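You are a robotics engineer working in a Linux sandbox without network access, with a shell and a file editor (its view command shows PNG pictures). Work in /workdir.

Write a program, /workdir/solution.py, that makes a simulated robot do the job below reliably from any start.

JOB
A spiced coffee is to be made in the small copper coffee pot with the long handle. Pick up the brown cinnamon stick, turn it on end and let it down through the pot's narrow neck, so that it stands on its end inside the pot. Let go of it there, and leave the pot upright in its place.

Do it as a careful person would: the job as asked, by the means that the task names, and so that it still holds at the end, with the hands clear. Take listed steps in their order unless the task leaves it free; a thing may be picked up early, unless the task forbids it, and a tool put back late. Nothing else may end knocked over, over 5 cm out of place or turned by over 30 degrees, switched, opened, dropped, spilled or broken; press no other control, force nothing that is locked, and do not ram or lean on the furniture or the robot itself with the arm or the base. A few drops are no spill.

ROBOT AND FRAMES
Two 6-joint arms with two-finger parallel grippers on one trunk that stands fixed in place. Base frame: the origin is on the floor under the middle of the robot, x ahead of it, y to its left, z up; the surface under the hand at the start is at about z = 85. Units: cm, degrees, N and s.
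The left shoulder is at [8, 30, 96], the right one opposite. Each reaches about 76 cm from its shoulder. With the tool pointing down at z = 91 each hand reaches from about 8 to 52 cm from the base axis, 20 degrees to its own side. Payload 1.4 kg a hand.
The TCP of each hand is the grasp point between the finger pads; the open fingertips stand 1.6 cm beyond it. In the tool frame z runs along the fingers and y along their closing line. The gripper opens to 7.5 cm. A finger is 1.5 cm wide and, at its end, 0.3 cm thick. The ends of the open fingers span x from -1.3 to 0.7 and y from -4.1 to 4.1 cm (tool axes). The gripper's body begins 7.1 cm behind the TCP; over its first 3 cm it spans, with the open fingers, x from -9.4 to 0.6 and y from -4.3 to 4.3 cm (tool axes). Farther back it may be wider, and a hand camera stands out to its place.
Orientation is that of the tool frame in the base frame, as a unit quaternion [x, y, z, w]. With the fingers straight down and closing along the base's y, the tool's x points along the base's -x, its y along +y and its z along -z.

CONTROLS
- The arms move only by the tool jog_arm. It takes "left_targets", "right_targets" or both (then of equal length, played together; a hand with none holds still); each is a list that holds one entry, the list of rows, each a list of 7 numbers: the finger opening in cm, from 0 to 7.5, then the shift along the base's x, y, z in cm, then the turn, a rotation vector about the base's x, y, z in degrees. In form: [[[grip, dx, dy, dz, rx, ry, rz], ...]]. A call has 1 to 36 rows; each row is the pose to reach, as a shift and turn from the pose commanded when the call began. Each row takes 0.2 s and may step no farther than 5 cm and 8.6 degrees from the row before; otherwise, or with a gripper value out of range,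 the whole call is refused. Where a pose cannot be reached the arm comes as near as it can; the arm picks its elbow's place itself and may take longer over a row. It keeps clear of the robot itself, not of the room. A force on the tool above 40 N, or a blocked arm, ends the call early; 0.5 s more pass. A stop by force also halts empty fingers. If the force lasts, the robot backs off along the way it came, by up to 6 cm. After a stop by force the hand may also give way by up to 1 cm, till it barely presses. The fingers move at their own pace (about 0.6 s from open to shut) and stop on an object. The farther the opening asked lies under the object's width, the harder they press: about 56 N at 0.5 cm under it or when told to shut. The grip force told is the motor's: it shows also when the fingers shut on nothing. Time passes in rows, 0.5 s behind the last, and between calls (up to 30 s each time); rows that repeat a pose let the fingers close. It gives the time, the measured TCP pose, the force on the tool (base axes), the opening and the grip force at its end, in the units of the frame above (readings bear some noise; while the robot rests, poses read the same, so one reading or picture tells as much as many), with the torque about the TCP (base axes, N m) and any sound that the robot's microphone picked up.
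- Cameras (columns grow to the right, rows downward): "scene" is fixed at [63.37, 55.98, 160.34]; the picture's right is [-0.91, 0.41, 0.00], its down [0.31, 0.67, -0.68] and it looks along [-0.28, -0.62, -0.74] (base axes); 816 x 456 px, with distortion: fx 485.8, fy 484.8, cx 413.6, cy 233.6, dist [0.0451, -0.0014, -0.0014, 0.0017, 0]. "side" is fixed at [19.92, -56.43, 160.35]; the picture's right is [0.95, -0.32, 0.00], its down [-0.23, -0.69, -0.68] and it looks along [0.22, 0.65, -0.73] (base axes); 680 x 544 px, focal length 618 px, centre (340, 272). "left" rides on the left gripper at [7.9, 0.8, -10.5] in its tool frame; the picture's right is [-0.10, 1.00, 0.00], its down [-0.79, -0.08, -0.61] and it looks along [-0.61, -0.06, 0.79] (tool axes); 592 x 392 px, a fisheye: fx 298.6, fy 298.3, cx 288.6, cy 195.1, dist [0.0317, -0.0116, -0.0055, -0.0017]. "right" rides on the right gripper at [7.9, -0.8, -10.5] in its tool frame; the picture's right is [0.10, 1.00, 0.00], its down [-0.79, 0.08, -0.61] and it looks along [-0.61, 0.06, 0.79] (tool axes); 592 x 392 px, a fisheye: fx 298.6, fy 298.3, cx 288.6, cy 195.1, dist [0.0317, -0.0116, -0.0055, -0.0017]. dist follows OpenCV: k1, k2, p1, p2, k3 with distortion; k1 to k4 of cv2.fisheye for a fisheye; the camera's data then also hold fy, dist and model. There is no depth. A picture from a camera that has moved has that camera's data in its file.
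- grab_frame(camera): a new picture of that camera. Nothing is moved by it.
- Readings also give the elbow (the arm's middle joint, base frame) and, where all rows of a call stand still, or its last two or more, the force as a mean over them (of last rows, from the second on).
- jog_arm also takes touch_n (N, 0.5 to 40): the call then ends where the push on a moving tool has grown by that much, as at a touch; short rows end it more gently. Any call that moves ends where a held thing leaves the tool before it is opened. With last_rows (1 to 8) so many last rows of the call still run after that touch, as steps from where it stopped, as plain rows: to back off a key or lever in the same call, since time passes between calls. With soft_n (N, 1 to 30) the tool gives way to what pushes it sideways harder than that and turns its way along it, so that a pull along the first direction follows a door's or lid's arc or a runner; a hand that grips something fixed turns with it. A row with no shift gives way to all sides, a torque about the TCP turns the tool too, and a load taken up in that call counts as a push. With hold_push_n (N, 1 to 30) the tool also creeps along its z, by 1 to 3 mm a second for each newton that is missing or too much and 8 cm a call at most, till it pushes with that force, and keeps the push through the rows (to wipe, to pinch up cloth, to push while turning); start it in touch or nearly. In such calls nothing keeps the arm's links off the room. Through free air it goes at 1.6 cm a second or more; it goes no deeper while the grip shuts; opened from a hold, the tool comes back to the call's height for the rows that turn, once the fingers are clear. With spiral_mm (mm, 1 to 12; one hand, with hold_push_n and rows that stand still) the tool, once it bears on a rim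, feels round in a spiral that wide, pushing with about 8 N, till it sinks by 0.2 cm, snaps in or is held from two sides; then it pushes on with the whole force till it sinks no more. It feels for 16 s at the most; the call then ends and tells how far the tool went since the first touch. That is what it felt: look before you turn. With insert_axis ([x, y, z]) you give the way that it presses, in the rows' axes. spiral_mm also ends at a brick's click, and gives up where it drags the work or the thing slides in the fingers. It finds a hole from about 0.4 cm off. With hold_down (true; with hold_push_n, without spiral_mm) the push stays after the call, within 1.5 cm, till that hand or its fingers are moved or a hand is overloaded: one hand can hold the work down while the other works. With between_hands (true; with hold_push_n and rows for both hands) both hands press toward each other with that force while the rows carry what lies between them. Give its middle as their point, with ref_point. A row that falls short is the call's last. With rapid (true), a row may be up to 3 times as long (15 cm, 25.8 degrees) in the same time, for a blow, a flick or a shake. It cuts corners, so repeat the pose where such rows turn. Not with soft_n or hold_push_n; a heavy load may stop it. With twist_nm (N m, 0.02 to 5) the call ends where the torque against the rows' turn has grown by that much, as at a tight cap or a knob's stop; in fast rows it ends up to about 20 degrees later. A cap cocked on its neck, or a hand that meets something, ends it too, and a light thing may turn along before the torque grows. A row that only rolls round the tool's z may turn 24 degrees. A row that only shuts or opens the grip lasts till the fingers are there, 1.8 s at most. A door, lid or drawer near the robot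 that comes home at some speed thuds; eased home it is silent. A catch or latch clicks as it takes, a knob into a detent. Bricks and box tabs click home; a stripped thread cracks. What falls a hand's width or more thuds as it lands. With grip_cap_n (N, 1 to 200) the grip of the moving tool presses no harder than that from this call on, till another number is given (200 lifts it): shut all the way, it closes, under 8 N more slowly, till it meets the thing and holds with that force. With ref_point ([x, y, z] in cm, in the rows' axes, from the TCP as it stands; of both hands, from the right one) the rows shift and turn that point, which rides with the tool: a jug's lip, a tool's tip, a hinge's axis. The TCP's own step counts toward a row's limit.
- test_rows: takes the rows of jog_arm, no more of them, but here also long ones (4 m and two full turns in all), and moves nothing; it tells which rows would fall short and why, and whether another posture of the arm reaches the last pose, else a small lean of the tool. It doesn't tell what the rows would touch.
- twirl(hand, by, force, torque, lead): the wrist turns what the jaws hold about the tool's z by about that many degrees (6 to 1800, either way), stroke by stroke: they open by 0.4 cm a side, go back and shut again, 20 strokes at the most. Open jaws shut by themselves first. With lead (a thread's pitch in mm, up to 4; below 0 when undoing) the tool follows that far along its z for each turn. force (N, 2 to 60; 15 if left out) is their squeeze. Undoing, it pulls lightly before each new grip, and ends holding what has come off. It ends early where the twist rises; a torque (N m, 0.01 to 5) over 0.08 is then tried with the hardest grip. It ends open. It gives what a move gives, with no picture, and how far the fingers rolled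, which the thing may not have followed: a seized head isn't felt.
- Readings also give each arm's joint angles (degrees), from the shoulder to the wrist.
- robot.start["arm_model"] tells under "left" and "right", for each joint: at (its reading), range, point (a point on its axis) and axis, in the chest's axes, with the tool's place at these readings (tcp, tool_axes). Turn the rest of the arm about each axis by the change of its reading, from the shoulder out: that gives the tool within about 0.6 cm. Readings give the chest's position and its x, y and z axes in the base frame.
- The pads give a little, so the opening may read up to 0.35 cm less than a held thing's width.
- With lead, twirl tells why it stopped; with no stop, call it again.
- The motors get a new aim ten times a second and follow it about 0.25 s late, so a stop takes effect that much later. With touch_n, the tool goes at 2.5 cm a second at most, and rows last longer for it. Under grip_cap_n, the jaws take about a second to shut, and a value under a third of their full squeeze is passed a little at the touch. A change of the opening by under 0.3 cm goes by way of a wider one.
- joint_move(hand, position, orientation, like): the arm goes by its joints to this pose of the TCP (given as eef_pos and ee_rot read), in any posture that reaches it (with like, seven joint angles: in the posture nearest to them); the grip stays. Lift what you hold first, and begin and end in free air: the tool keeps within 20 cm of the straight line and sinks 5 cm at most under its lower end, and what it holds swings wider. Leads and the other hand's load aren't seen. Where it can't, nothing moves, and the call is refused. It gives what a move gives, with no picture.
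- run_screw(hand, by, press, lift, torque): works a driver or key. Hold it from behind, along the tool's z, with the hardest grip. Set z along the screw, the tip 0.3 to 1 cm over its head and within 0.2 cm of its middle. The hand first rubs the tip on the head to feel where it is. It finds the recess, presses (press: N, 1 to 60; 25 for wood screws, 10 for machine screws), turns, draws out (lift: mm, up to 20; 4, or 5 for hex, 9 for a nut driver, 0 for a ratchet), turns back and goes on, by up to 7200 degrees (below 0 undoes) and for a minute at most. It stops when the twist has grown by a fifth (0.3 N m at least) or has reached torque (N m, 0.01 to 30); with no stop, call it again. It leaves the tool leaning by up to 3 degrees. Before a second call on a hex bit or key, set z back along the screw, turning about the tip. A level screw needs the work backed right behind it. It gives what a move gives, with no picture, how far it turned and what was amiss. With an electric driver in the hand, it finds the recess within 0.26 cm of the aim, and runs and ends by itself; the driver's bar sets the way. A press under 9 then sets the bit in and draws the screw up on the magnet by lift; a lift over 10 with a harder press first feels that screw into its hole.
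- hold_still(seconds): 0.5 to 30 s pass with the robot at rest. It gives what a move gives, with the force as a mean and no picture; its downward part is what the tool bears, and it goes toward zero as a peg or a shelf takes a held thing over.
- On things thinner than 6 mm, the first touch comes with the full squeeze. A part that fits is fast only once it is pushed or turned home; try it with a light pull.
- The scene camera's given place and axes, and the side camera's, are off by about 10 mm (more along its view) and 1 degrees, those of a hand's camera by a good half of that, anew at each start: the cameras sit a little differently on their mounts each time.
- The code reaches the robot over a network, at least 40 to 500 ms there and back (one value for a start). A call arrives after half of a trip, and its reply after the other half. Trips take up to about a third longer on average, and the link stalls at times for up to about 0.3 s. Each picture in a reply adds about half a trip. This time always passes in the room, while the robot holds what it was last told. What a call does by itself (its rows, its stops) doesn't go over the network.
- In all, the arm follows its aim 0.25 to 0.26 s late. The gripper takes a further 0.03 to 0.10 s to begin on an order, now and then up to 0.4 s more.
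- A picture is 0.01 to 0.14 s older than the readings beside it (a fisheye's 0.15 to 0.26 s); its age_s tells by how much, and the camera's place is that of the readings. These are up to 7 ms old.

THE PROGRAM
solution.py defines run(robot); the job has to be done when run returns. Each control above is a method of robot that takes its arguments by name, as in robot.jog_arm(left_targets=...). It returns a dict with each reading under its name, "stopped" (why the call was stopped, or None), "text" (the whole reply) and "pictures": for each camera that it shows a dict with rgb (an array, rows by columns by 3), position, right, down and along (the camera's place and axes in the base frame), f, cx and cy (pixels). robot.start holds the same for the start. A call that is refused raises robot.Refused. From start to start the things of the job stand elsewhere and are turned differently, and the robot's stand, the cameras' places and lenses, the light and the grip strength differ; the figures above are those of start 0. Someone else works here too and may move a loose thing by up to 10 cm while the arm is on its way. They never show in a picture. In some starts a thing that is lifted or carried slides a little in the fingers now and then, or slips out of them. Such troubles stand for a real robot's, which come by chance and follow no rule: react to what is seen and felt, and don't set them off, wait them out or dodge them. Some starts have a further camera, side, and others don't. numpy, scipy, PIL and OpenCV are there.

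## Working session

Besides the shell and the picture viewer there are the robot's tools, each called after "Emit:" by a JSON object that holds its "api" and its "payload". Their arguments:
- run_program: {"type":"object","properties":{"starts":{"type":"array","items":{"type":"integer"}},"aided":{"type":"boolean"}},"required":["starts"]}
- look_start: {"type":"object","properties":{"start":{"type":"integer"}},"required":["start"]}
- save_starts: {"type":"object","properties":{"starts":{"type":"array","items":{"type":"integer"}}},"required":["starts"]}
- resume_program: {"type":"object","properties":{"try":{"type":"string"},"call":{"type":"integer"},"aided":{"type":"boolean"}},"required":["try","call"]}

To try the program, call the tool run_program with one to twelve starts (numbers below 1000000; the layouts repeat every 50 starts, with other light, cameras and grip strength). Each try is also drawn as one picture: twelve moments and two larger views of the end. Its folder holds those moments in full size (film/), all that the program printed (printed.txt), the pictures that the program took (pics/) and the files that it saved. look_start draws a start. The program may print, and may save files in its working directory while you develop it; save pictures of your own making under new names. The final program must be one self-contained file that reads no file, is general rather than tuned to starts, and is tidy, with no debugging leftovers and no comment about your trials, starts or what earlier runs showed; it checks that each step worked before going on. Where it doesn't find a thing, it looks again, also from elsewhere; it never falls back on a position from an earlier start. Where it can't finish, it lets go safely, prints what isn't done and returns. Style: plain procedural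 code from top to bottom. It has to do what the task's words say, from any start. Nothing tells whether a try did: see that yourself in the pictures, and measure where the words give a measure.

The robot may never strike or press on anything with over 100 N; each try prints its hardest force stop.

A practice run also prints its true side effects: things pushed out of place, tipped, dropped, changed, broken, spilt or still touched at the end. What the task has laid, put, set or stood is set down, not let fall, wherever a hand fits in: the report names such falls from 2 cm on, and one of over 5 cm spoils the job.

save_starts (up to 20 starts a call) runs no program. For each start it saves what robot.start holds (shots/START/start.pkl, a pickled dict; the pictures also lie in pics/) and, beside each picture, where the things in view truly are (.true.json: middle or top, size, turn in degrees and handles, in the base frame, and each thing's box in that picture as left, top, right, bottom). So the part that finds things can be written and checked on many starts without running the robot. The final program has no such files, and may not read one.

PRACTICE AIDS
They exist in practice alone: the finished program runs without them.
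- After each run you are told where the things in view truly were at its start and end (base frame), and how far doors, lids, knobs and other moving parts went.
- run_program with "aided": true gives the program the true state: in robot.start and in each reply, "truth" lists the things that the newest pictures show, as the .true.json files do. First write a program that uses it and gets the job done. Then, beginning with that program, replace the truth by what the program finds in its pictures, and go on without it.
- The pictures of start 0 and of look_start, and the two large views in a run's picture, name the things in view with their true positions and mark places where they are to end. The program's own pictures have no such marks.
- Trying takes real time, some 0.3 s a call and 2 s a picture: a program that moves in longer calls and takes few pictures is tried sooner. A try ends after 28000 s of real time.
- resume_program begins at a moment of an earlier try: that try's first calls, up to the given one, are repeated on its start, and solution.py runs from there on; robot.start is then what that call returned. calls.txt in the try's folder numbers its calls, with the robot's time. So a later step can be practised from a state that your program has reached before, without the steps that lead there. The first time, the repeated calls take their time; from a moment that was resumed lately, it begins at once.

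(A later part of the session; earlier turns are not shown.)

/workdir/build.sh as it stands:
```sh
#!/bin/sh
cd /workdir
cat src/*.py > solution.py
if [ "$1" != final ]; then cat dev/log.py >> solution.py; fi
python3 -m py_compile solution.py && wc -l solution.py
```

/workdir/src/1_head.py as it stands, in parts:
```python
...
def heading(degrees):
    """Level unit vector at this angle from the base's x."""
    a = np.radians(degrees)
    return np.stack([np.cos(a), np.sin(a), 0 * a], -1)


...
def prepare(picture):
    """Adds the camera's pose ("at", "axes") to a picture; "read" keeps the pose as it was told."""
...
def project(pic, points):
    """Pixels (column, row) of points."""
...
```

Emit:
{"api": "run_program", "payload": {"starts": [30,31,32,33,34,35,36,37,38,39], "aided": false}}

```text
start 30: the program ran to its end; ended at 144 s after 69 calls; force stops 0; side effects: none; picture: runs/020_start30/film.png
truly, at the start (base frame, cm): cinnamon stick middle [44.4, 2.8, 85.6], turned -36.0 degrees; copper coffee pot middle [45.8, -25.7, 90.4], turned -124.0 degrees; brass mortar middle [67.0, 30.0, 89.6], turned -180.0 degrees; cutlery chest top drawer middle [57.5, 13.3, 72.0], slid to 0.0 (shut 0.0, open 35.9); crockery cupboard left drawer middle [58.1, -34.7, 72.1], slid to 0.0 (shut 0.0, open 35.9); brass pestle middle [69.7, 11.0, 86.7], turned -90.0 degrees; coffee cup middle [64.2, -17.0, 87.5], turned -180.0 degrees; wick snuffer middle [66.5, -45.1, 86.2], turned 10.0 degrees; spirit burner middle [68.2, -37.0, 89.7], turned -90.0 degrees; nut cracker middle [68.0, 55.0, 88.4], turned -90.0 degrees; cutlery chest second drawer middle [57.4, 13.3, 56.2], slid to 0.0 (shut 0.0, open 35.9); brass weight middle [80.0, 19.0,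 86.3], turned -90.0 degrees; garlic clove middle [83.0, 33.1, 86.1], turned 180.0 degrees; brass weight middle [80.0, 13.5, 86.7], turned -90.0 degrees; saucer middle [83.0, 35.0, 85.8], turned -180.0 degrees; garlic clove middle [83.0, 34.9, 86.1], turned 180.0 degrees
truly, at the end (base frame, cm): cinnamon stick middle [49.6, -20.9, 89.2], turned -138.0 degrees; copper coffee pot middle [45.8, -25.7, 90.4], turned -124.0 degrees; brass mortar middle [67.0, 30.0, 89.6], turned -180.0 degrees; coffee cup middle [64.2, -17.0, 87.5], turned -180.0 degrees; spirit burner middle [68.2, -37.0, 89.7], turned -90.0 degrees; wick snuffer middle [66.5, -45.1, 86.2], turned 10.0 degrees
truly, parts that move: cutlery chest top drawer slides from 0 (shut) to 359 (open) mm: 0 at the start, 0 to 0 on the way, 0 at the end; crockery cupboard left drawer slides from 0 (shut) to 359 (open) mm: 0 at the start, 0 to 0 on the way, 0 at the end; cutlery chest second drawer slides from 0 (shut) to 359 (open) mm: 0 at the start, 0 to 0 on the way, 0 at the end; cracker lever turns from -80 (shut) to 0 (open) degrees: -80 at the start, -80 to -80 on the way, -80 at the end; left balance pan turns from -9 (shut) to 9 (open) degrees: 0 at the start, 0 to 0 on the way, 0 at the end; right balance pan turns from -9 (shut) to 9 (open) degrees: 0 at the start, 0 to 0 on the way, 0 at the end
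The cinnamon stick stands in the pot.

start 31: the program ran to its end; ended at 253 s after 112 calls; force stops 0; side effects: none; picture: runs/020_start31/film.png
truly, at the start (base frame, cm): cinnamon stick middle [59.9, 5.2, 85.6], turned -35.0 degrees; copper coffee pot middle [43.9, -12.8, 90.4], turned 10.0 degrees; wick snuffer middle [66.5, -40.1, 86.2], turned 10.0 degrees; brass mortar middle [67.0, 35.0, 89.6], turned -180.0 degrees; spirit burner middle [68.2, -32.0, 89.7], turned -90.0 degrees; coffee cup middle [64.2, -12.0, 87.5], turned -180.0 degrees; brass pestle middle [69.7, 16.0, 86.7], turned -90.0 degrees; cutlery chest second drawer middle [57.4, 18.3, 56.2], slid to 0.0 (shut 0.0, open 35.9); brass weight middle [80.0, 24.0, 86.3], turned -90.0 degrees; brass weight middle [80.0, 18.5, 86.7], turned -90.0 degrees; nut cracker middle [68.0, 60.0, 88.4], turned -90.0 degrees; brass weight middle [80.0, 13.0, 87.1], turned -90.0 degrees; garlic clove middle [83.0, 38.1, 86.1], turned 180.0 degrees; saucer middle [83.0, 40.0, 85.8], turned -180.0 degrees; garlic clove middle [83.0, 39.9, 86.1], turned 180.0 degrees; garlic clove middle [83.0, 41.7, 86.1], turned 180.0 degrees
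truly, at the end (base frame, cm): cinnamon stick middle [39.7, -14.6, 89.2], turned 138.0 degrees; copper coffee pot middle [43.9, -12.8, 90.4], turned 11.0 degrees; brass mortar middle [67.0, 35.0, 89.6], turned -180.0 degrees; wick snuffer middle [66.5, -40.1, 86.2], turned 10.0 degrees; spirit burner middle [68.2, -32.0, 89.7], turned -90.0 degrees
truly, parts that move: cutlery chest second drawer slides from 0 (shut) to 359 (open) mm: 0 at the start, 0 to 0 on the way, 0 at the end; right balance pan turns from -9 (shut) to 9 (open) degrees: 0 at the start, 0 to 0 on the way, 0 at the end; left balance pan turns from -9 (shut) to 9 (open) degrees: 0 at the start, 0 to 0 on the way, 0 at the end; balance beam turns from -7 (shut) to 7 (open) degrees: 0 at the start, 0 to 0 on the way, 0 at the end; cutlery chest top drawer slides from 0 (shut) to 359 (open) mm: 0 at the start, 0 to 0 on the way, 0 at the end
The cinnamon stick stands in the pot.

start 32: the program ran to its end; ended at 254 s after 117 calls; force stops 0; side effects: none; picture: runs/020_start32/film.png
truly, at the start (base frame, cm): cinnamon stick middle [63.8, 24.1, 85.6], turned -19.0 degrees; copper coffee pot middle [58.2, -18.5, 90.4], turned -142.0 degrees; crockery cupboard left drawer middle [68.1, -34.7, 72.1], slid to 0.0 (shut 0.0, open 35.9); cutlery chest top drawer middle [67.5, 13.3, 72.0], slid to 0.0 (shut 0.0, open 35.9); brass mortar middle [77.0, 30.0, 89.6], turned -180.0 degrees; coffee cup middle [74.2, -17.0, 87.5], turned -180.0 degrees; wick snuffer middle [76.5, -45.1, 86.2], turned 10.0 degrees; spirit burner middle [78.2, -37.0, 89.7], turned -90.0 degrees; brass pestle middle [79.7, 11.0, 86.7], turned -90.0 degrees
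truly, at the end (base frame, cm): cinnamon stick middle [63.3, -15.0, 89.2], turned -161.0 degrees; copper coffee pot middle [58.2, -18.5, 90.4], turned -142.0 degrees
truly, parts that move: crockery cupboard left drawer slides from 0 (shut) to 359 (open) mm: 0 at the start, 0 to 0 on the way, 0 at the end; cutlery chest top drawer slides from 0 (shut) to 359 (open) mm: 0 at the start, 0 to 0 on the way, 0 at the end; left balance pan turns from -9 (shut) to 9 (open) degrees: 0 at the start, 0 to 0 on the way, 0 at the end; cutlery chest second drawer slides from 0 (shut) to 359 (open) mm: 0 at the start, 0 to 0 on the way, 0 at the end; right balance pan turns from -9 (shut) to 9 (open) degrees: 0 at the start, 0 to 0 on the way, 0 at the end
The cinnamon stick stands in the pot.

start 33: the program ran to its end; ended at 274 s after 121 calls; force stops 0; side effects: none; picture: runs/020_start33/film.png
truly, at the start (base frame, cm): cinnamon stick middle [70.9, 15.4, 85.6], turned -174.0 degrees; copper coffee pot middle [54.5, -18.6, 90.4], turned 160.0 degrees; crockery cupboard left drawer middle [68.1, -34.7, 72.1], slid to 0.0 (shut 0.0, open 35.9); cutlery chest top drawer middle [67.5, 13.3, 72.0], slid to 0.0 (shut 0.0, open 35.9); coffee cup middle [74.2, -17.0, 87.5], turned -180.0 degrees; brass mortar middle [77.0, 30.0, 89.6], turned -180.0 degrees; wick snuffer middle [76.5, -45.1, 86.2], turned 10.0 degrees; spirit burner middle [78.2, -37.0, 89.7], turned -90.0 degrees; brass pestle middle [79.7, 11.0, 86.7], turned -90.0 degrees
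truly, at the end (base frame, cm): cinnamon stick middle [60.4, -19.9, 89.3], turned 16.0 degrees; copper coffee pot middle [54.5, -18.6, 90.4], turned 160.0 degrees
truly, parts that move: crockery cupboard left drawer slides from 0 (shut) to 359 (open) mm: 0 at the start, 0 to 0 on the way, 0 at the end; cutlery chest top drawer slides from 0 (shut) to 359 (open) mm: 0 at the start, 0 to 0 on the way, 0 at the end; left balance pan turns from -9 (shut) to 9 (open) degrees: 0 at the start, 0 to 0 on the way, 0 at the end; cutlery chest second drawer slides from 0 (shut) to 359 (open) mm: 0 at the start, 0 to 0 on the way, 0 at the end
The cinnamon stick stands in the pot.

start 34: the program ran to its end; ended at 228 s after 114 calls; force stops 0; side effects: none; picture: runs/020_start34/film.png
truly, at the start (base frame, cm): cinnamon stick middle [51.2, 19.2, 85.6], turned -147.0 degrees; copper coffee pot middle [54.4, -0.8, 90.4], turned 22.0 degrees; crockery cupboard left drawer middle [68.1, -34.7, 72.1], slid to 0.0 (shut 0.0, open 35.9); cutlery chest top drawer middle [67.5, 13.3, 72.0], slid to 0.0 (shut 0.0, open 35.9); coffee cup middle [74.2, -17.0, 87.5], turned -180.0 degrees; brass mortar middle [77.0, 30.0, 89.6], turned -180.0 degrees; wick snuffer middle [76.5, -45.1, 86.2], turned 10.0 degrees; spirit burner middle [78.2, -37.0, 89.7], turned -90.0 degrees; brass pestle middle [79.7, 11.0, 86.7], turned -90.0 degrees
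truly, at the end (base frame, cm): cinnamon stick middle [49.9, -2.8, 89.4], turned 91.0 degrees; copper coffee pot middle [54.4, -0.8, 90.4], turned 23.0 degrees
truly, parts that move: crockery cupboard left drawer slides from 0 (shut) to 359 (open) mm: 0 at the start, 0 to 0 on the way, 0 at the end; cutlery chest top drawer slides from 0 (shut) to 359 (open) mm: 0 at the start, 0 to 0 on the way, 0 at the end; cutlery chest second drawer slides from 0 (shut) to 359 (open) mm: 0 at the start, 0 to 0 on the way, 0 at the end
The cinnamon stick stands in the pot.

start 35: the program ran to its end; ended at 234 s after 117 calls; force stops 0; side effects: none; picture: runs/020_start35/film.png
truly, at the start (base frame, cm): cinnamon stick middle [64.3, 7.4, 85.6], turned -57.0 degrees; copper coffee pot middle [51.5, -12.4, 90.4], turned 149.0 degrees; brass mortar middle [72.0, 30.0, 89.6], turned -180.0 degrees; coffee cup middle [69.2, -17.0, 87.5], turned -180.0 degrees; wick snuffer middle [71.5, -45.1, 86.2], turned 10.0 degrees; spirit burner middle [73.2, -37.0, 89.7], turned -90.0 degrees; brass pestle middle [74.7, 11.0, 86.7], turned -90.0 degrees; nut cracker middle [73.0, 55.0, 88.4], turned -90.0 degrees; cutlery chest second drawer middle [62.4, 13.3, 56.2], slid to 0.0 (shut 0.0, open 35.9)
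truly, at the end (base frame, cm): cinnamon stick middle [57.0, -15.6, 89.3], turned 157.0 degrees; copper coffee pot middle [51.5, -12.4, 90.4], turned 149.0 degrees
truly, parts that move: cutlery chest second drawer slides from 0 (shut) to 359 (open) mm: 0 at the start, 0 to 0 on the way, 0 at the end; cutlery chest top drawer slides from 0 (shut) to 359 (open) mm: 0 at the start, 0 to 0 on the way, 0 at the end; balance beam turns from -7 (shut) to 7 (open) degrees: 0 at the start, 0 to 0 on the way, 0 at the end; left balance pan turns from -9 (shut) to 9 (open) degrees: 0 at the start, 0 to 0 on the way, 0 at the end; right balance pan turns from -9 (shut) to 9 (open) degrees: 0 at the start, 0 to 0 on the way, 0 at the end; crockery cupboard left drawer slides from 0 (shut) to 359 (open) mm: 0 at the start, 0 to 0 on the way, 0 at the end
The cinnamon stick stands in the pot.

start 36: the program ran to its end; ended at 163 s after 71 calls; force stops 0; side effects: none; picture: runs/020_start36/film.png
truly, at the start (base frame, cm): cinnamon stick middle [53.9, 13.4, 85.6], turned -105.0 degrees; copper coffee pot middle [65.8, 3.9, 90.4], turned 14.0 degrees; crockery cupboard left drawer middle [68.1, -34.7, 72.1], slid to 0.0 (shut 0.0, open 35.9); cutlery chest top drawer middle [67.5, 13.3, 72.0], slid to 0.0 (shut 0.0, open 35.9); coffee cup middle [74.2, -17.0, 87.5], turned -180.0 degrees; brass mortar middle [77.0, 30.0, 89.6], turned -180.0 degrees; wick snuffer middle [76.5, -45.1, 86.2], turned 10.0 degrees; spirit burner middle [78.2, -37.0, 89.7], turned -90.0 degrees; brass pestle middle [79.7, 11.0, 86.7], turned -90.0 degrees
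truly, at the end (base frame, cm): cinnamon stick middle [61.9, 2.1, 89.3], turned 153.0 degrees; copper coffee pot middle [65.7, 3.9, 90.4], turned 14.0 degrees
truly, parts that move: crockery cupboard left drawer slides from 0 (shut) to 359 (open) mm: 0 at the start, 0 to 0 on the way, 0 at the end; cutlery chest top drawer slides from 0 (shut) to 359 (open) mm: 0 at the start, 0 to 0 on the way, 0 at the end; cutlery chest second drawer slides from 0 (shut) to 359 (open) mm: 0 at the start, 0 to 0 on the way, 0 at the end
The cinnamon stick stands in the pot.

start 37: the program ran to its end; ended at 228 s after 114 calls; force stops 0; side effects: none; picture: runs/020_start37/film.png
truly, at the start (base frame, cm): cinnamon stick middle [46.1, 12.9, 85.6], turned 145.0 degrees; copper coffee pot middle [55.0, -12.2, 90.4], turned 32.0 degrees; wick snuffer middle [71.5, -40.1, 86.2], turned 10.0 degrees; brass mortar middle [72.0, 35.0, 89.6], turned -180.0 degrees; spirit burner middle [73.2, -32.0, 89.7], turned -90.0 degrees; coffee cup middle [69.2, -12.0, 87.5], turned -180.0 degrees; brass pestle middle [74.7, 16.0, 86.7], turned -90.0 degrees; cutlery chest second drawer middle [62.4, 18.3, 56.2], slid to 0.0 (shut 0.0, open 35.9)
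truly, at the end (base frame, cm): cinnamon stick middle [51.7, -14.9, 89.2], turned -14.0 degrees; copper coffee pot middle [54.9, -12.1, 90.4], turned 32.0 degrees
truly, parts that move: cutlery chest second drawer slides from 0 (shut) to 359 (open) mm: 0 at the start, 0 to 0 on the way, 0 at the end; cutlery chest top drawer slides from 0 (shut) to 359 (open) mm: 0 at the start, 0 to 0 on the way, 0 at the end; crockery cupboard left drawer slides from 0 (shut) to 359 (open) mm: 0 at the start, 0 to 0 on the way, 0 at the end
The cinnamon stick stands in the pot.

start 38: the program ran to its end; ended at 229 s after 115 calls; force stops 0; side effects: none; picture: runs/020_start38/film.png
truly, at the start (base frame, cm): cinnamon stick middle [53.0, 7.5, 85.6], turned -55.0 degrees; copper coffee pot middle [43.9, -12.7, 90.4], turned -30.0 degrees; coffee cup middle [64.2, -22.0, 87.5], turned -180.0 degrees; brass mortar middle [67.0, 25.0, 89.6], turned -180.0 degrees; spirit burner middle [68.2, -42.0, 89.7], turned -90.0 degrees; wick snuffer middle [66.5, -50.1, 86.2], turned 10.0 degrees; nut cracker middle [68.0, 50.0, 88.4], turned -90.0 degrees; brass pestle middle [69.7, 6.0, 86.7], turned -90.0 degrees; cracker lever middle [68.0, 59.1, 101.8], turned to -80.0 degrees (shut -80.0, open 0.0); brass weight middle [80.0, 14.0, 86.3], turned -90.0 degrees; saucer middle [83.0, 30.0, 85.8], turned -180.0 degrees; garlic clove middle [83.0, 29.9, 86.1], turned 180.0 degrees; garlic clove middle [83.0, 28.1, 86.1], turned 180.0 degrees; garlic clove middle [83.0, 31.7, 86.1], turned 180.0 degrees
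truly, at the end (base frame, cm): cinnamon stick middle [39.5, -10.3, 89.4], turned 54.0 degrees; copper coffee pot middle [43.9, -12.7, 90.4], turned -29.0 degrees; coffee cup middle [64.2, -22.0, 87.5], turned -180.0 degrees; brass mortar middle [67.0, 25.0, 89.6], turned -180.0 degrees
truly, parts that move: cracker lever turns from -80 (shut) to 0 (open) degrees: -80 at the start, -80 to -80 on the way, -80 at the end; right balance pan turns from -9 (shut) to 9 (open) degrees: 0 at the start, 0 to 0 on the way, 0 at the end; left balance pan turns from -9 (shut) to 9 (open) degrees: 0 at the start, 0 to 0 on the way, 0 at the end; balance beam turns from -7 (shut) to 7 (open) degrees: 0 at the start, 0 to 0 on the way, 0 at the end; cutlery chest second drawer slides from 0 (shut) to 359 (open) mm: 0 at the start, 0 to 0 on the way, 0 at the end
The cinnamon stick stands in the pot.

start 39: the program ran to its end; ended at 243 s after 126 calls; force stops 0; side effects: none; picture: runs/020_start39/film.png
truly, at the start (base frame, cm): cinnamon stick middle [47.8, 9.1, 85.6], turned -172.0 degrees; copper coffee pot middle [49.9, -21.2, 90.4], turned -53.0 degrees; brass mortar middle [72.0, 30.0, 89.6], turned -180.0 degrees; coffee cup middle [69.2, -17.0, 87.5], turned -180.0 degrees; wick snuffer middle [71.5, -45.1, 86.2], turned 10.0 degrees; spirit burner middle [73.2, -37.0, 89.7], turned -90.0 degrees; brass pestle middle [74.7, 11.0, 86.7], turned -90.0 degrees; nut cracker middle [73.0, 55.0, 88.4], turned -90.0 degrees; cutlery chest second drawer middle [62.4, 13.3, 56.2], slid to 0.0 (shut 0.0, open 35.9)
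truly, at the end (base frame, cm): cinnamon stick middle [45.9, -16.2, 89.0], turned 130.0 degrees; copper coffee pot middle [49.5, -20.8, 90.4], turned -53.0 degrees
truly, parts that move: cutlery chest second drawer slides from 0 (shut) to 359 (open) mm: 0 at the start, 0 to 0 on the way, 0 at the end; cutlery chest top drawer slides from 0 (shut) to 359 (open) mm: 0 at the start, 0 to 0 on the way, 0 at the end; crockery cupboard left drawer slides from 0 (shut) to 359 (open) mm: 0 at the start, 0 to 0 on the way, 0 at the end
The cinnamon stick stands in the pot.
```

```bash
cd /workdir && ls runs/020_start39 runs/020_start39/pics | head -90 | tr '\n' ' '; echo; tail -32 runs/020_start39/calls.txt | cut -c1-220; python3 - <<'E'
import numpy as np
R={30:([45.8,-25.7],[49.6,-20.9,89.2],[45.8,-25.7],-124),31:([43.9,-12.8],[39.7,-14.6,89.2],[43.9,-12.8],11),32:([58.2,-18.5],[63.3,-15.0,89.2],[58.2,-18.5],-142),33:([54.5,-18.6],[60.4,-19.9,89.3],[54.5,-18.6],160),34:([54.4,-.8],[49.9,-2.8,89.4],[54.4,-.8],23),35:([51.5,-12.4],[57,-15.6,89.3],[51.5,-12.4],149),36:([65.8,3.9],[61.9,2.1,89.3],[65.7,3.9],14),37:([55,-12.2],[51.7,-14.9,89.2],[54.9,-12.1],32),38:([43.9,-12.7],[39.5,-10.3,89.4],[43.9,-12.7],-29),39:([49.9,-21.2],[45.9,-16.2,89.0],[49.5,-20.8],-53)}
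for s,(p0,st,p,y) in R.items():
    f=np.array(p)-5.1*np.array([np.cos(np.radians(y)),np.sin(np.radians(y))])
    print(s,'stick off axis %.1f'%np.hypot(*(st[:2]-f)),'z',st[2],'pot moved %.1f'%np.hypot(*np.subtract(p,p0)))
E
```

```text
runs/020_start39: calls.txt film film.png pics printed.txt solution.py  runs/020_start39/pics: 000_left.json 000_left.png 000_right.json 000_right.png 000_scene.json 000_scene.png 000_side.json 000_side.png 008_right.json 008_right.png 011_right.json 011_right.png 013_right.json 013_right.png 016_right.json 016_right.png 020_left.json 020_left.png 023_left.json 023_left.png 025_left.json 025_left.png 028_left.json 028_left.png 030_scene.json 030_scene.png 031_right.json 031_right.png 032_left.json 032_left.png 033_side.json 033_side.png 036_left.json 036_left.png 037_scene.json 037_scene.png 038_right.json 038_right.png 039_side.json 039_side.png 041_left.json 041_left.png 042_scene.json 042_scene.png 043_right.json 043_right.png 044_side.json 044_side.png 046_left.json 046_left.png 054_left.json 054_left.png 066_left.json 066_left.png 069_left.json 069_left.png 071_left.json 071_left.png 075_right.json 075_right.png 078_right.json 078_right.png 080_right.json 080_right.png 083_scene.json 083_scene.png 084_right.json 084_right.png 085_left.json 085_left.png 086_side.json 086_side.png 089_left.json 089_left.png 090_scene.json 090_scene.png 091_right.json 091_right.png 092_side.json 092_side.png 094_left.json 
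95 191.5 s grab_frame
96 191.9 s grab_frame
97 195.6 s jog_arm
98 195.7 s grab_frame
99 196.1 s grab_frame
100 196.2 s grab_frame
101 196.6 s grab_frame
102 201.1 s jog_arm
103 201.2 s grab_frame
104 201.6 s grab_frame
105 201.8 s grab_frame
106 202.2 s grab_frame
107 204.6 s jog_arm
108 207.7 s jog_arm
109 207.8 s grab_frame
110 210.2 s jog_arm
111 212.9 s jog_arm
112 214.5 s jog_arm
113 216.1 s jog_arm
114 217.5 s jog_arm
115 219.4 s jog_arm
116 222.4 s jog_arm
117 225.2 s jog_arm
118 228.1 s jog_arm
119 228.2 s grab_frame
120 228.5 s grab_frame
121 228.7 s grab_frame
122 229.1 s grab_frame
123 237.9 s jog_arm
124 239.1 s jog_arm
125 241.1 s jog_arm
126 242.6 s jog_arm
30 stick off axis 1.1 z 89.2 pot moved 0.0
31 stick off axis 1.2 z 89.2 pot moved 0.0
32 stick off axis 1.1 z 89.2 pot moved 0.0
33 stick off axis 1.2 z 89.3 pot moved 0.0
34 stick off axis 0.2 z 89.4 pot moved 0.0
35 stick off axis 1.3 z 89.3 pot moved 0.0
36 stick off axis 1.3 z 89.3 pot moved 0.1
37 stick off axis 1.1 z 89.2 pot moved 0.1
38 stick off axis 0.1 z 89.4 pot moved 0.0
39 stick off axis 0.7 z 89.0 pot moved 0.6
```

View /workdir/runs/020_start39/film.png

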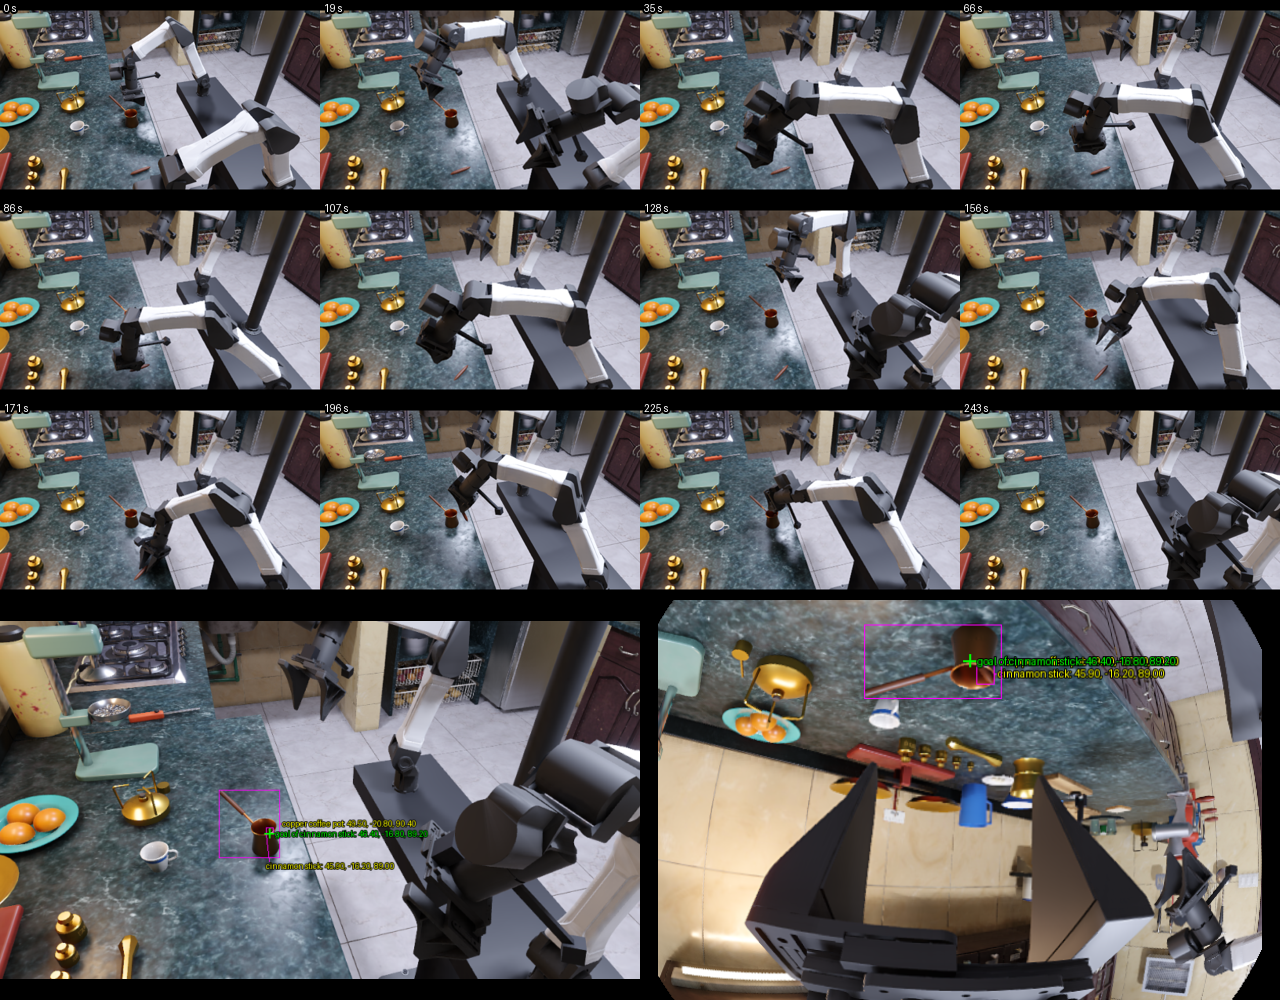

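```bash
cd /workdir && cat > dev/ends.py <<'E'
import sys,glob,json,numpy as np,cv2
sys.path.insert(0,'/workdir/dev'); import final_v1 as S
def ends(run,R):
    tiles=[]
    for s,(p,y) in R.items():
        f=np.r_[np.array(p)-5.1*S.heading(y)[:2],90.5]
        fs=sorted(glob.glob(f'/workdir/runs/{run}_start{s}/pics/*.json')); last=int(fs[-1].split('/')[-1][:3]); c=[]
        for j in fs[-4:]:
            if int(j.split('/')[-1][:3])<last-3: continue
            d=json.load(open(j)); im=cv2.imread(j[:-4]+'png'); d['rgb']=im; pic=S.prepare(d)
            u=S.project(pic,f); r=int(7*pic['f']/np.linalg.norm(f-pic['at']))
            if 0<u[0]<im.shape[1] and 0<u[1]<im.shape[0]: c.append((r,cv2.resize(cv2.getRectSubPix(im,(2*r,2*r),tuple(map(float,u))),(250,250),interpolation=cv2.INTER_CUBIC)))
        t=max(c,key=lambda x:x[0])[1]; t=(255*(t/255.)**0.7).astype(np.uint8); cv2.putText(t,str(s),(4,20),0,0.7,(0,255,255),2); tiles.append(t)
    while len(tiles)%5: tiles.append(0*tiles[0])
    cv2.imwrite(f'/workdir/pics/ends_{run}.png',np.vstack([np.hstack(tiles[i:i+5]) for i in range(0,len(tiles),5)]))
E
python3 - <<'E'
exec(open('/workdir/dev/ends.py').read())
ends('020',{30:([45.8,-25.7],-124),31:([43.9,-12.8],11),32:([58.2,-18.5],-142),33:([54.5,-18.6],160),34:([54.4,-.8],23),35:([51.5,-12.4],149),36:([65.7,3.9],14),37:([54.9,-12.1],32),38:([43.9,-12.7],-29),39:([49.5,-20.8],-53)})
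E
./build.sh
```

```text
1266 solution.py
```

View /workdir/pics/ends_020.png

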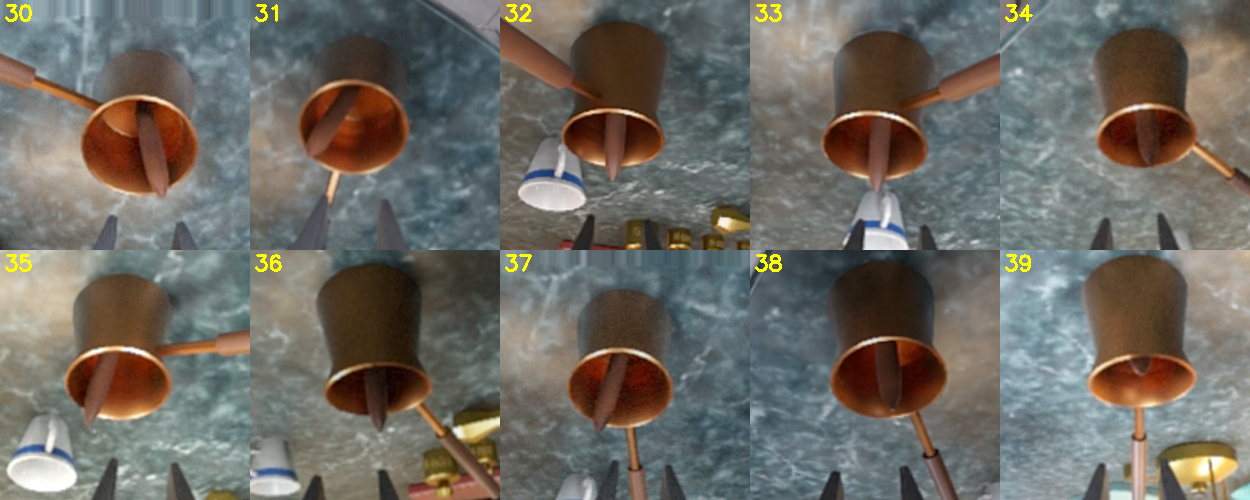

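Emit:
{"api": "run_program", "payload": {"starts": [39,89,139], "aided": true}}

```text
start 39: the program ran to its end; ended at 225 s after 112 calls; force stops 0; side effects: none; picture: runs/021_start39/film.png
truly, at the start (base frame, cm): cinnamon stick middle [47.8, 9.1, 85.6], turned -172.0 degrees; copper coffee pot middle [49.9, -21.2, 90.4], turned -53.0 degrees; brass mortar middle [72.0, 30.0, 89.6], turned -180.0 degrees; coffee cup middle [69.2, -17.0, 87.5], turned -180.0 degrees; wick snuffer middle [71.5, -45.1, 86.2], turned 10.0 degrees; spirit burner middle [73.2, -37.0, 89.7], turned -90.0 degrees; brass pestle middle [74.7, 11.0, 86.7], turned -90.0 degrees; nut cracker middle [73.0, 55.0, 88.4], turned -90.0 degrees; cutlery chest second drawer middle [62.4, 13.3, 56.2], slid to 0.0 (shut 0.0, open 35.9)
truly, at the end (base frame, cm): cinnamon stick middle [47.4, -18.1, 89.3], turned -48.0 degrees; copper coffee pot middle [49.8, -21.2, 90.4], turned -52.0 degrees
truly, parts that move: cutlery chest second drawer slides from 0 (shut) to 359 (open) mm: 0 at the start, 0 to 0 on the way, 0 at the end; cutlery chest top drawer slides from 0 (shut) to 359 (open) mm: 0 at the start, 0 to 0 on the way, 0 at the end; crockery cupboard left drawer slides from 0 (shut) to 359 (open) mm: 0 at the start, 0 to 0 on the way, 0 at the end
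The cinnamon stick stands in the pot.

start 89: the program ran to its end; ended at 268 s after 120 calls; force stops 0; side effects: none; picture: runs/021_start89/film.png
truly, at the start (base frame, cm): cinnamon stick middle [47.8, 9.1, 85.6], turned -172.0 degrees; copper coffee pot middle [49.9, -21.2, 90.4], turned -53.0 degrees; coffee cup middle [69.2, -17.0, 87.5], turned -180.0 degrees; brass mortar middle [72.0, 30.0, 89.6], turned -180.0 degrees; wick snuffer middle [71.5, -45.1, 86.2], turned 10.0 degrees; spirit burner middle [73.2, -37.0, 89.7], turned -90.0 degrees; brass pestle middle [74.7, 11.0, 86.7], turned -90.0 degrees; nut cracker middle [73.0, 55.0, 88.4], turned -90.0 degrees; cutlery chest second drawer middle [62.4, 13.3, 56.2], slid to 0.0 (shut 0.0, open 35.9)
truly, at the end (base frame, cm): cinnamon stick middle [47.6, -17.9, 89.3], turned -57.0 degrees; copper coffee pot middle [49.9, -21.1, 90.4], turned -53.0 degrees
truly, parts that move: cutlery chest second drawer slides from 0 (shut) to 359 (open) mm: 0 at the start, 0 to 0 on the way, 0 at the end; cutlery chest top drawer slides from 0 (shut) to 359 (open) mm: 0 at the start, 0 to 0 on the way, 0 at the end; crockery cupboard left drawer slides from 0 (shut) to 359 (open) mm: 0 at the start, 0 to 0 on the way, 0 at the end
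The cinnamon stick stands in the pot.

start 139: the program ran to its end; ended at 236 s after 116 calls; force stops 0; side effects: none; picture: runs/021_start139/film.png
truly, at the start (base frame, cm): cinnamon stick middle [47.8, 9.1, 85.6], turned -172.0 degrees; copper coffee pot middle [49.9, -21.2, 90.4], turned -53.0 degrees; brass mortar middle [72.0, 30.0, 89.6], turned -180.0 degrees; coffee cup middle [69.2, -17.0, 87.5], turned -180.0 degrees; wick snuffer middle [71.5, -45.1, 86.2], turned 10.0 degrees; spirit burner middle [73.2, -37.0, 89.7], turned -90.0 degrees; brass pestle middle [74.7, 11.0, 86.7], turned -90.0 degrees; nut cracker middle [73.0, 55.0, 88.4], turned -90.0 degrees; cutlery chest second drawer middle [62.4, 13.3, 56.2], slid to 0.0 (shut 0.0, open 35.9)
truly, at the end (base frame, cm): cinnamon stick middle [46.8, -17.2, 89.4], turned 90.0 degrees; copper coffee pot middle [49.8, -21.2, 90.4], turned -53.0 degrees
truly, parts that move: cutlery chest second drawer slides from 0 (shut) to 359 (open) mm: 0 at the start, 0 to 0 on the way, 0 at the end; cutlery chest top drawer slides from 0 (shut) to 359 (open) mm: 0 at the start, 0 to 0 on the way, 0 at the end; crockery cupboard left drawer slides from 0 (shut) to 359 (open) mm: 0 at the start, 0 to 0 on the way, 0 at the end
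The cinnamon stick stands in the pot.
```

```bash
cd /workdir && python3 dev/sum.py 021 && cat > solution.py <<'E'
def run(robot):
    r = robot.start
    tr = r.get("truth") or robot.grab_frame(camera="side")["truth"]
    for t in (tr["things"] if isinstance(tr, dict) else tr):
        if t["name"] in ("cinnamon stick", "copper coffee pot"):
            print(t["name"], t["centre"], t["yaw"], t["tilt"])
    print(r["left_eef_pos"], r["left_ee_rot"], r["left_force"], r["left_width"], r["left_joint angles"])
E
python3 - <<'E'
import cv2,glob,numpy as np
fs=[f for f in sorted(glob.glob('/workdir/runs/020_start39/pics/*left.png')) if int(f.split('/')[-1][:3])>=96]
print(fs)
ims=[cv2.imread(f) for f in fs][:4]
for f,i in zip(fs,ims): cv2.putText(i,f.split('/')[-1],(4,380),0,0.7,(0,255,255),2)
while len(ims)<4: ims.append(0*ims[0])
cv2.imwrite('/workdir/pics/s39.png',(255*(np.vstack([np.hstack(ims[:2]),np.hstack(ims[2:])])/255.)**.75).astype(np.uint8))
E
sed -n 84,100p runs/020_start39/calls.txt
```

```text
021_start39 225.2s Lrelay r[2, 0] s-8 c[0, 3] | LEND r[0] s30 c[3] | o | REL z89.4 off0.5 lean3 | o => z89.3 lean15
021_start89 267.8s Lrelay r[2, 0] s-8 c[0, 3] | LEND r[0] s30 c[3] | o | REL z89.4 off0.5 lean4 | o => z89.3 lean15
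021_start139 236.2s Lrelay r[2, 0] s-8 c[0, 3] | LEND r[0] s30 c[3] | o | REL z89.5 off0.1 lean0 | o => z89.4 lean0
['/workdir/runs/020_start39/pics/099_left.png', '/workdir/runs/020_start39/pics/108_left.png', '/workdir/runs/020_start39/pics/113_left.png', '/workdir/runs/020_start39/pics/118_left.png', '/workdir/runs/020_start39/pics/123_left.png', '/workdir/runs/020_start39/pics/129_left.png', '/workdir/runs/020_start39/pics/141_left.png']
84 173.7 s jog_arm
85 175.3 s jog_arm
86 177.7 s jog_arm
87 184.9 s jog_arm
88 185.0 s grab_frame
89 185.4 s grab_frame
90 185.6 s grab_frame
91 186.0 s grab_frame
92 190.8 s jog_arm
93 190.9 s grab_frame
94 191.3 s grab_frame
95 191.5 s grab_frame
96 191.9 s grab_frame
97 195.6 s jog_arm
98 195.7 s grab_frame
99 196.1 s grab_frame
100 196.2 s grab_frame
```

View /workdir/pics/s39.png

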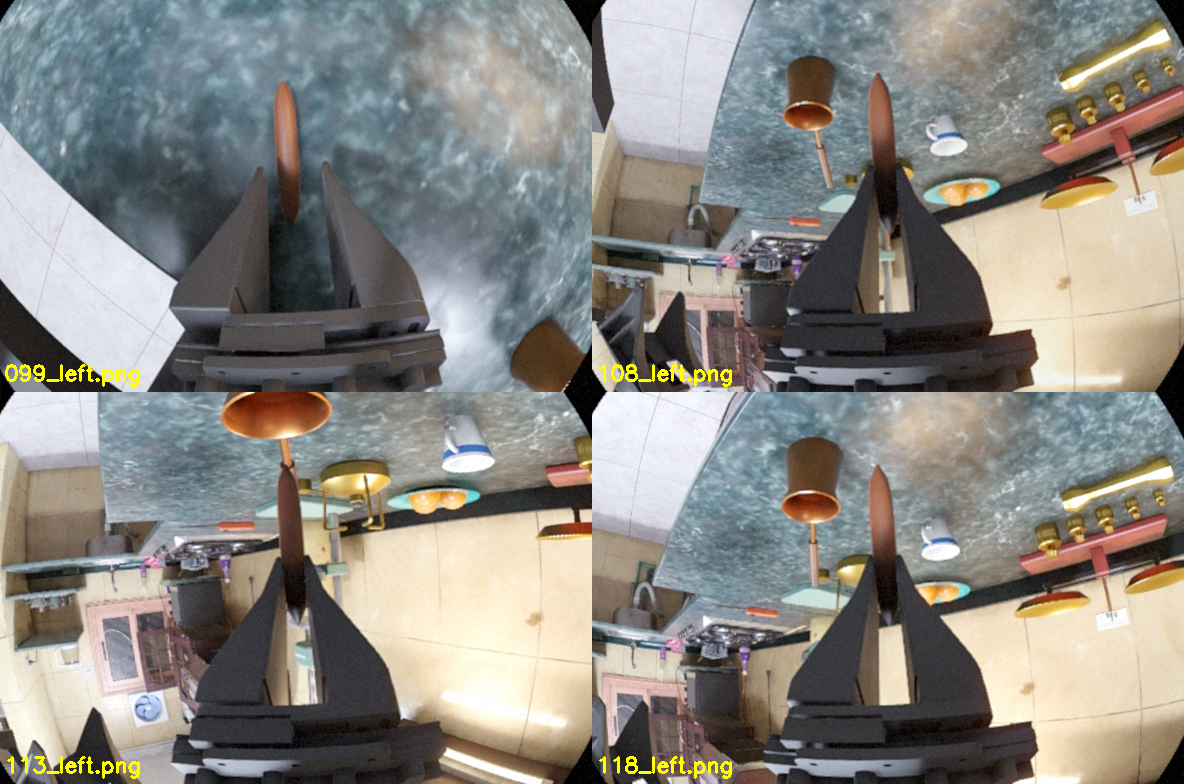

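Emit:
{"api": "resume_program", "payload": {"try": "020_start39", "call": 108, "aided": true}}

```text
start 39: the program ran to its end; ended at 208 s after 0 calls; force stops 0; side effects: cinnamon is still touched; picture: runs/022_start39/film.png
truly, at the start (base frame, cm): cinnamon stick middle [47.8, 9.1, 85.6], turned -172.0 degrees; copper coffee pot middle [49.9, -21.2, 90.4], turned -53.0 degrees; brass mortar middle [72.0, 30.0, 89.6], turned -180.0 degrees; coffee cup middle [69.2, -17.0, 87.5], turned -180.0 degrees; wick snuffer middle [71.5, -45.1, 86.2], turned 10.0 degrees; spirit burner middle [73.2, -37.0, 89.7], turned -90.0 degrees; brass pestle middle [74.7, 11.0, 86.7], turned -90.0 degrees; nut cracker middle [73.0, 55.0, 88.4], turned -90.0 degrees; cutlery chest second drawer middle [62.4, 13.3, 56.2], slid to 0.0 (shut 0.0, open 35.9)
truly, at the end (base frame, cm): cinnamon stick middle [47.0, -17.4, 92.9], turned -61.0 degrees; copper coffee pot middle [49.9, -21.2, 90.4], turned -53.0 degrees; coffee cup middle [69.2, -17.0, 87.5], turned -180.0 degrees; crockery cupboard left drawer middle [63.1, -34.7, 72.1], slid to 0.0 (shut 0.0, open 35.9); spirit burner middle [73.2, -37.0, 89.7], turned -90.0 degrees; wick snuffer middle [71.5, -45.1, 86.2], turned 10.0 degrees; brass pestle middle [74.7, 11.0, 86.7], turned -90.0 degrees; brass weight middle [85.0, -3.0, 87.9], turned -90.0 degrees; brass weight middle [85.0, 2.5, 87.1], turned -90.0 degrees
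truly, parts that move: cutlery chest second drawer slides from 0 (shut) to 359 (open) mm: 0 at the start, 0 to 0 on the way, 0 at the end; crockery cupboard left drawer slides from 0 (shut) to 359 (open) mm: 0 at the start, 0 to 0 on the way, 0 at the end
cinnamon stick [47.1, -17.4, 92.9] -61.0 89
copper coffee pot [49.9, -21.2, 90.4] -53.0 0
[46.77, -16.39, 94.35] [0.401, 0.784, -0.209, 0.425] [2.2, -1.3, 2.4] 1.01 [47.7, 41.2, 0.0, 73.1, 9.4, 85.4, -4.0]
```

Emit:
{"api": "resume_program", "payload": {"try": "020_start39", "call": 111, "aided": true}}

```text
start 39: the program ran to its end; ended at 213 s after 0 calls; force stops 0; side effects: cinnamon is still touched; kanaka is still touched; picture: runs/023_start39/film.png
truly, at the start (base frame, cm): cinnamon stick middle [47.8, 9.1, 85.6], turned -172.0 degrees; copper coffee pot middle [49.9, -21.2, 90.4], turned -53.0 degrees; brass mortar middle [72.0, 30.0, 89.6], turned -180.0 degrees; coffee cup middle [69.2, -17.0, 87.5], turned -180.0 degrees; wick snuffer middle [71.5, -45.1, 86.2], turned 10.0 degrees; spirit burner middle [73.2, -37.0, 89.7], turned -90.0 degrees; brass pestle middle [74.7, 11.0, 86.7], turned -90.0 degrees; nut cracker middle [73.0, 55.0, 88.4], turned -90.0 degrees; cutlery chest second drawer middle [62.4, 13.3, 56.2], slid to 0.0 (shut 0.0, open 35.9)
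truly, at the end (base frame, cm): cinnamon stick middle [47.2, -17.7, 89.8], turned -178.0 degrees; copper coffee pot middle [49.9, -21.2, 90.4], turned -53.0 degrees; coffee cup middle [69.2, -17.0, 87.5], turned -180.0 degrees; crockery cupboard left drawer middle [63.1, -34.7, 72.1], slid to 0.0 (shut 0.0, open 35.9); spirit burner middle [73.2, -37.0, 89.7], turned -90.0 degrees; wick snuffer middle [71.5, -45.1, 86.2], turned 10.0 degrees; brass pestle middle [74.7, 11.0, 86.7], turned -90.0 degrees; brass weight middle [85.0, -3.0, 87.9], turned -90.0 degrees; brass weight middle [85.0, 2.5, 87.1], turned -90.0 degrees
truly, parts that move: cutlery chest second drawer slides from 0 (shut) to 359 (open) mm: 0 at the start, 0 to 0 on the way, 0 at the end; crockery cupboard left drawer slides from 0 (shut) to 359 (open) mm: 0 at the start, 0 to 0 on the way, 0 at the end
cinnamon stick [47.2, -17.7, 89.8] -178.0 90
copper coffee pot [49.9, -21.2, 90.4] -53.0 0
[46.85, -16.7, 91.19] [0.398, 0.78, -0.211, 0.434] [-2.5, 3.7, 0.9] 1.01 [48.0, 43.1, 0.0, 78.1, 1.2, 85.8, -3.8]
```

Emit:
{"api": "resume_program", "payload": {"try": "020_start39", "call": 115, "aided": true}}

```text
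start 39: the program ran to its end; ended at 219 s after 0 calls; force stops 0; side effects: cinnamon is still touched; kanaka is still touched; picture: runs/024_start39/film.png
truly, at the start (base frame, cm): cinnamon stick middle [47.8, 9.1, 85.6], turned -172.0 degrees; copper coffee pot middle [49.9, -21.2, 90.4], turned -53.0 degrees; brass mortar middle [72.0, 30.0, 89.6], turned -180.0 degrees; coffee cup middle [69.2, -17.0, 87.5], turned -180.0 degrees; wick snuffer middle [71.5, -45.1, 86.2], turned 10.0 degrees; spirit burner middle [73.2, -37.0, 89.7], turned -90.0 degrees; brass pestle middle [74.7, 11.0, 86.7], turned -90.0 degrees; nut cracker middle [73.0, 55.0, 88.4], turned -90.0 degrees; cutlery chest second drawer middle [62.4, 13.3, 56.2], slid to 0.0 (shut 0.0, open 35.9)
truly, at the end (base frame, cm): cinnamon stick middle [47.2, -18.0, 89.4], turned -148.0 degrees; copper coffee pot middle [49.9, -21.1, 90.4], turned -52.0 degrees; coffee cup middle [69.2, -17.0, 87.5], turned -180.0 degrees; crockery cupboard left drawer middle [63.1, -34.7, 72.1], slid to 0.0 (shut 0.0, open 35.9); spirit burner middle [73.2, -37.0, 89.7], turned -90.0 degrees; wick snuffer middle [71.5, -45.1, 86.2], turned 10.0 degrees; brass pestle middle [74.7, 11.0, 86.7], turned -90.0 degrees; brass weight middle [85.0, -3.0, 87.9], turned -90.0 degrees; brass weight middle [85.0, 2.5, 87.1], turned -90.0 degrees
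truly, parts that move: cutlery chest second drawer slides from 0 (shut) to 359 (open) mm: 0 at the start, 0 to 0 on the way, 0 at the end; crockery cupboard left drawer slides from 0 (shut) to 359 (open) mm: 0 at the start, 0 to 0 on the way, 0 at the end
cinnamon stick [47.2, -18.0, 89.4] -148.0 90
copper coffee pot [49.9, -21.1, 90.4] -52.0 0
[47.17, -16.92, 91.18] [0.396, 0.777, -0.213, 0.44] [-0.9, 1.3, 2.2] 1.91 [47.9, 43.6, 0.0, 77.7, 0.2, 85.8, -3.8]
```

Emit:
{"api": "resume_program", "payload": {"try": "020_start39", "call": 116, "aided": true}}

```text
start 39: the program ran to its end; ended at 222 s after 0 calls; force stops 0; side effects: kanaka is still touched; picture: runs/025_start39/film.png
truly, at the start (base frame, cm): cinnamon stick middle [47.8, 9.1, 85.6], turned -172.0 degrees; copper coffee pot middle [49.9, -21.2, 90.4], turned -53.0 degrees; brass mortar middle [72.0, 30.0, 89.6], turned -180.0 degrees; coffee cup middle [69.2, -17.0, 87.5], turned -180.0 degrees; wick snuffer middle [71.5, -45.1, 86.2], turned 10.0 degrees; spirit burner middle [73.2, -37.0, 89.7], turned -90.0 degrees; brass pestle middle [74.7, 11.0, 86.7], turned -90.0 degrees; nut cracker middle [73.0, 55.0, 88.4], turned -90.0 degrees; cutlery chest second drawer middle [62.4, 13.3, 56.2], slid to 0.0 (shut 0.0, open 35.9)
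truly, at the end (base frame, cm): cinnamon stick middle [45.9, -16.2, 89.0], turned 130.0 degrees; copper coffee pot middle [49.5, -20.8, 90.4], turned -53.0 degrees; coffee cup middle [69.2, -17.0, 87.5], turned -180.0 degrees; crockery cupboard left drawer middle [63.1, -34.7, 72.1], slid to 0.0 (shut 0.0, open 35.9); spirit burner middle [73.2, -37.0, 89.7], turned -90.0 degrees; wick snuffer middle [71.5, -45.1, 86.2], turned 10.0 degrees; brass pestle middle [74.7, 11.0, 86.7], turned -90.0 degrees; brass weight middle [85.0, -3.0, 87.9], turned -90.0 degrees; brass weight middle [85.0, 2.5, 87.1], turned -90.0 degrees
truly, parts that move: cutlery chest second drawer slides from 0 (shut) to 359 (open) mm: 0 at the start, 0 to 0 on the way, 0 at the end; crockery cupboard left drawer slides from 0 (shut) to 359 (open) mm: 0 at the start, 0 to 0 on the way, 0 at the end
cinnamon stick [45.9, -16.2, 89.0] 130.0 115
copper coffee pot [49.5, -20.8, 90.4] -53.0 0
[46.3, -15.99, 91.53] [0.405, 0.798, -0.197, 0.4] [1.5, -1.1, -2.3] 1.91 [47.9, 43.2, 0.0, 73.7, 10.2, 85.8, -3.9]
```

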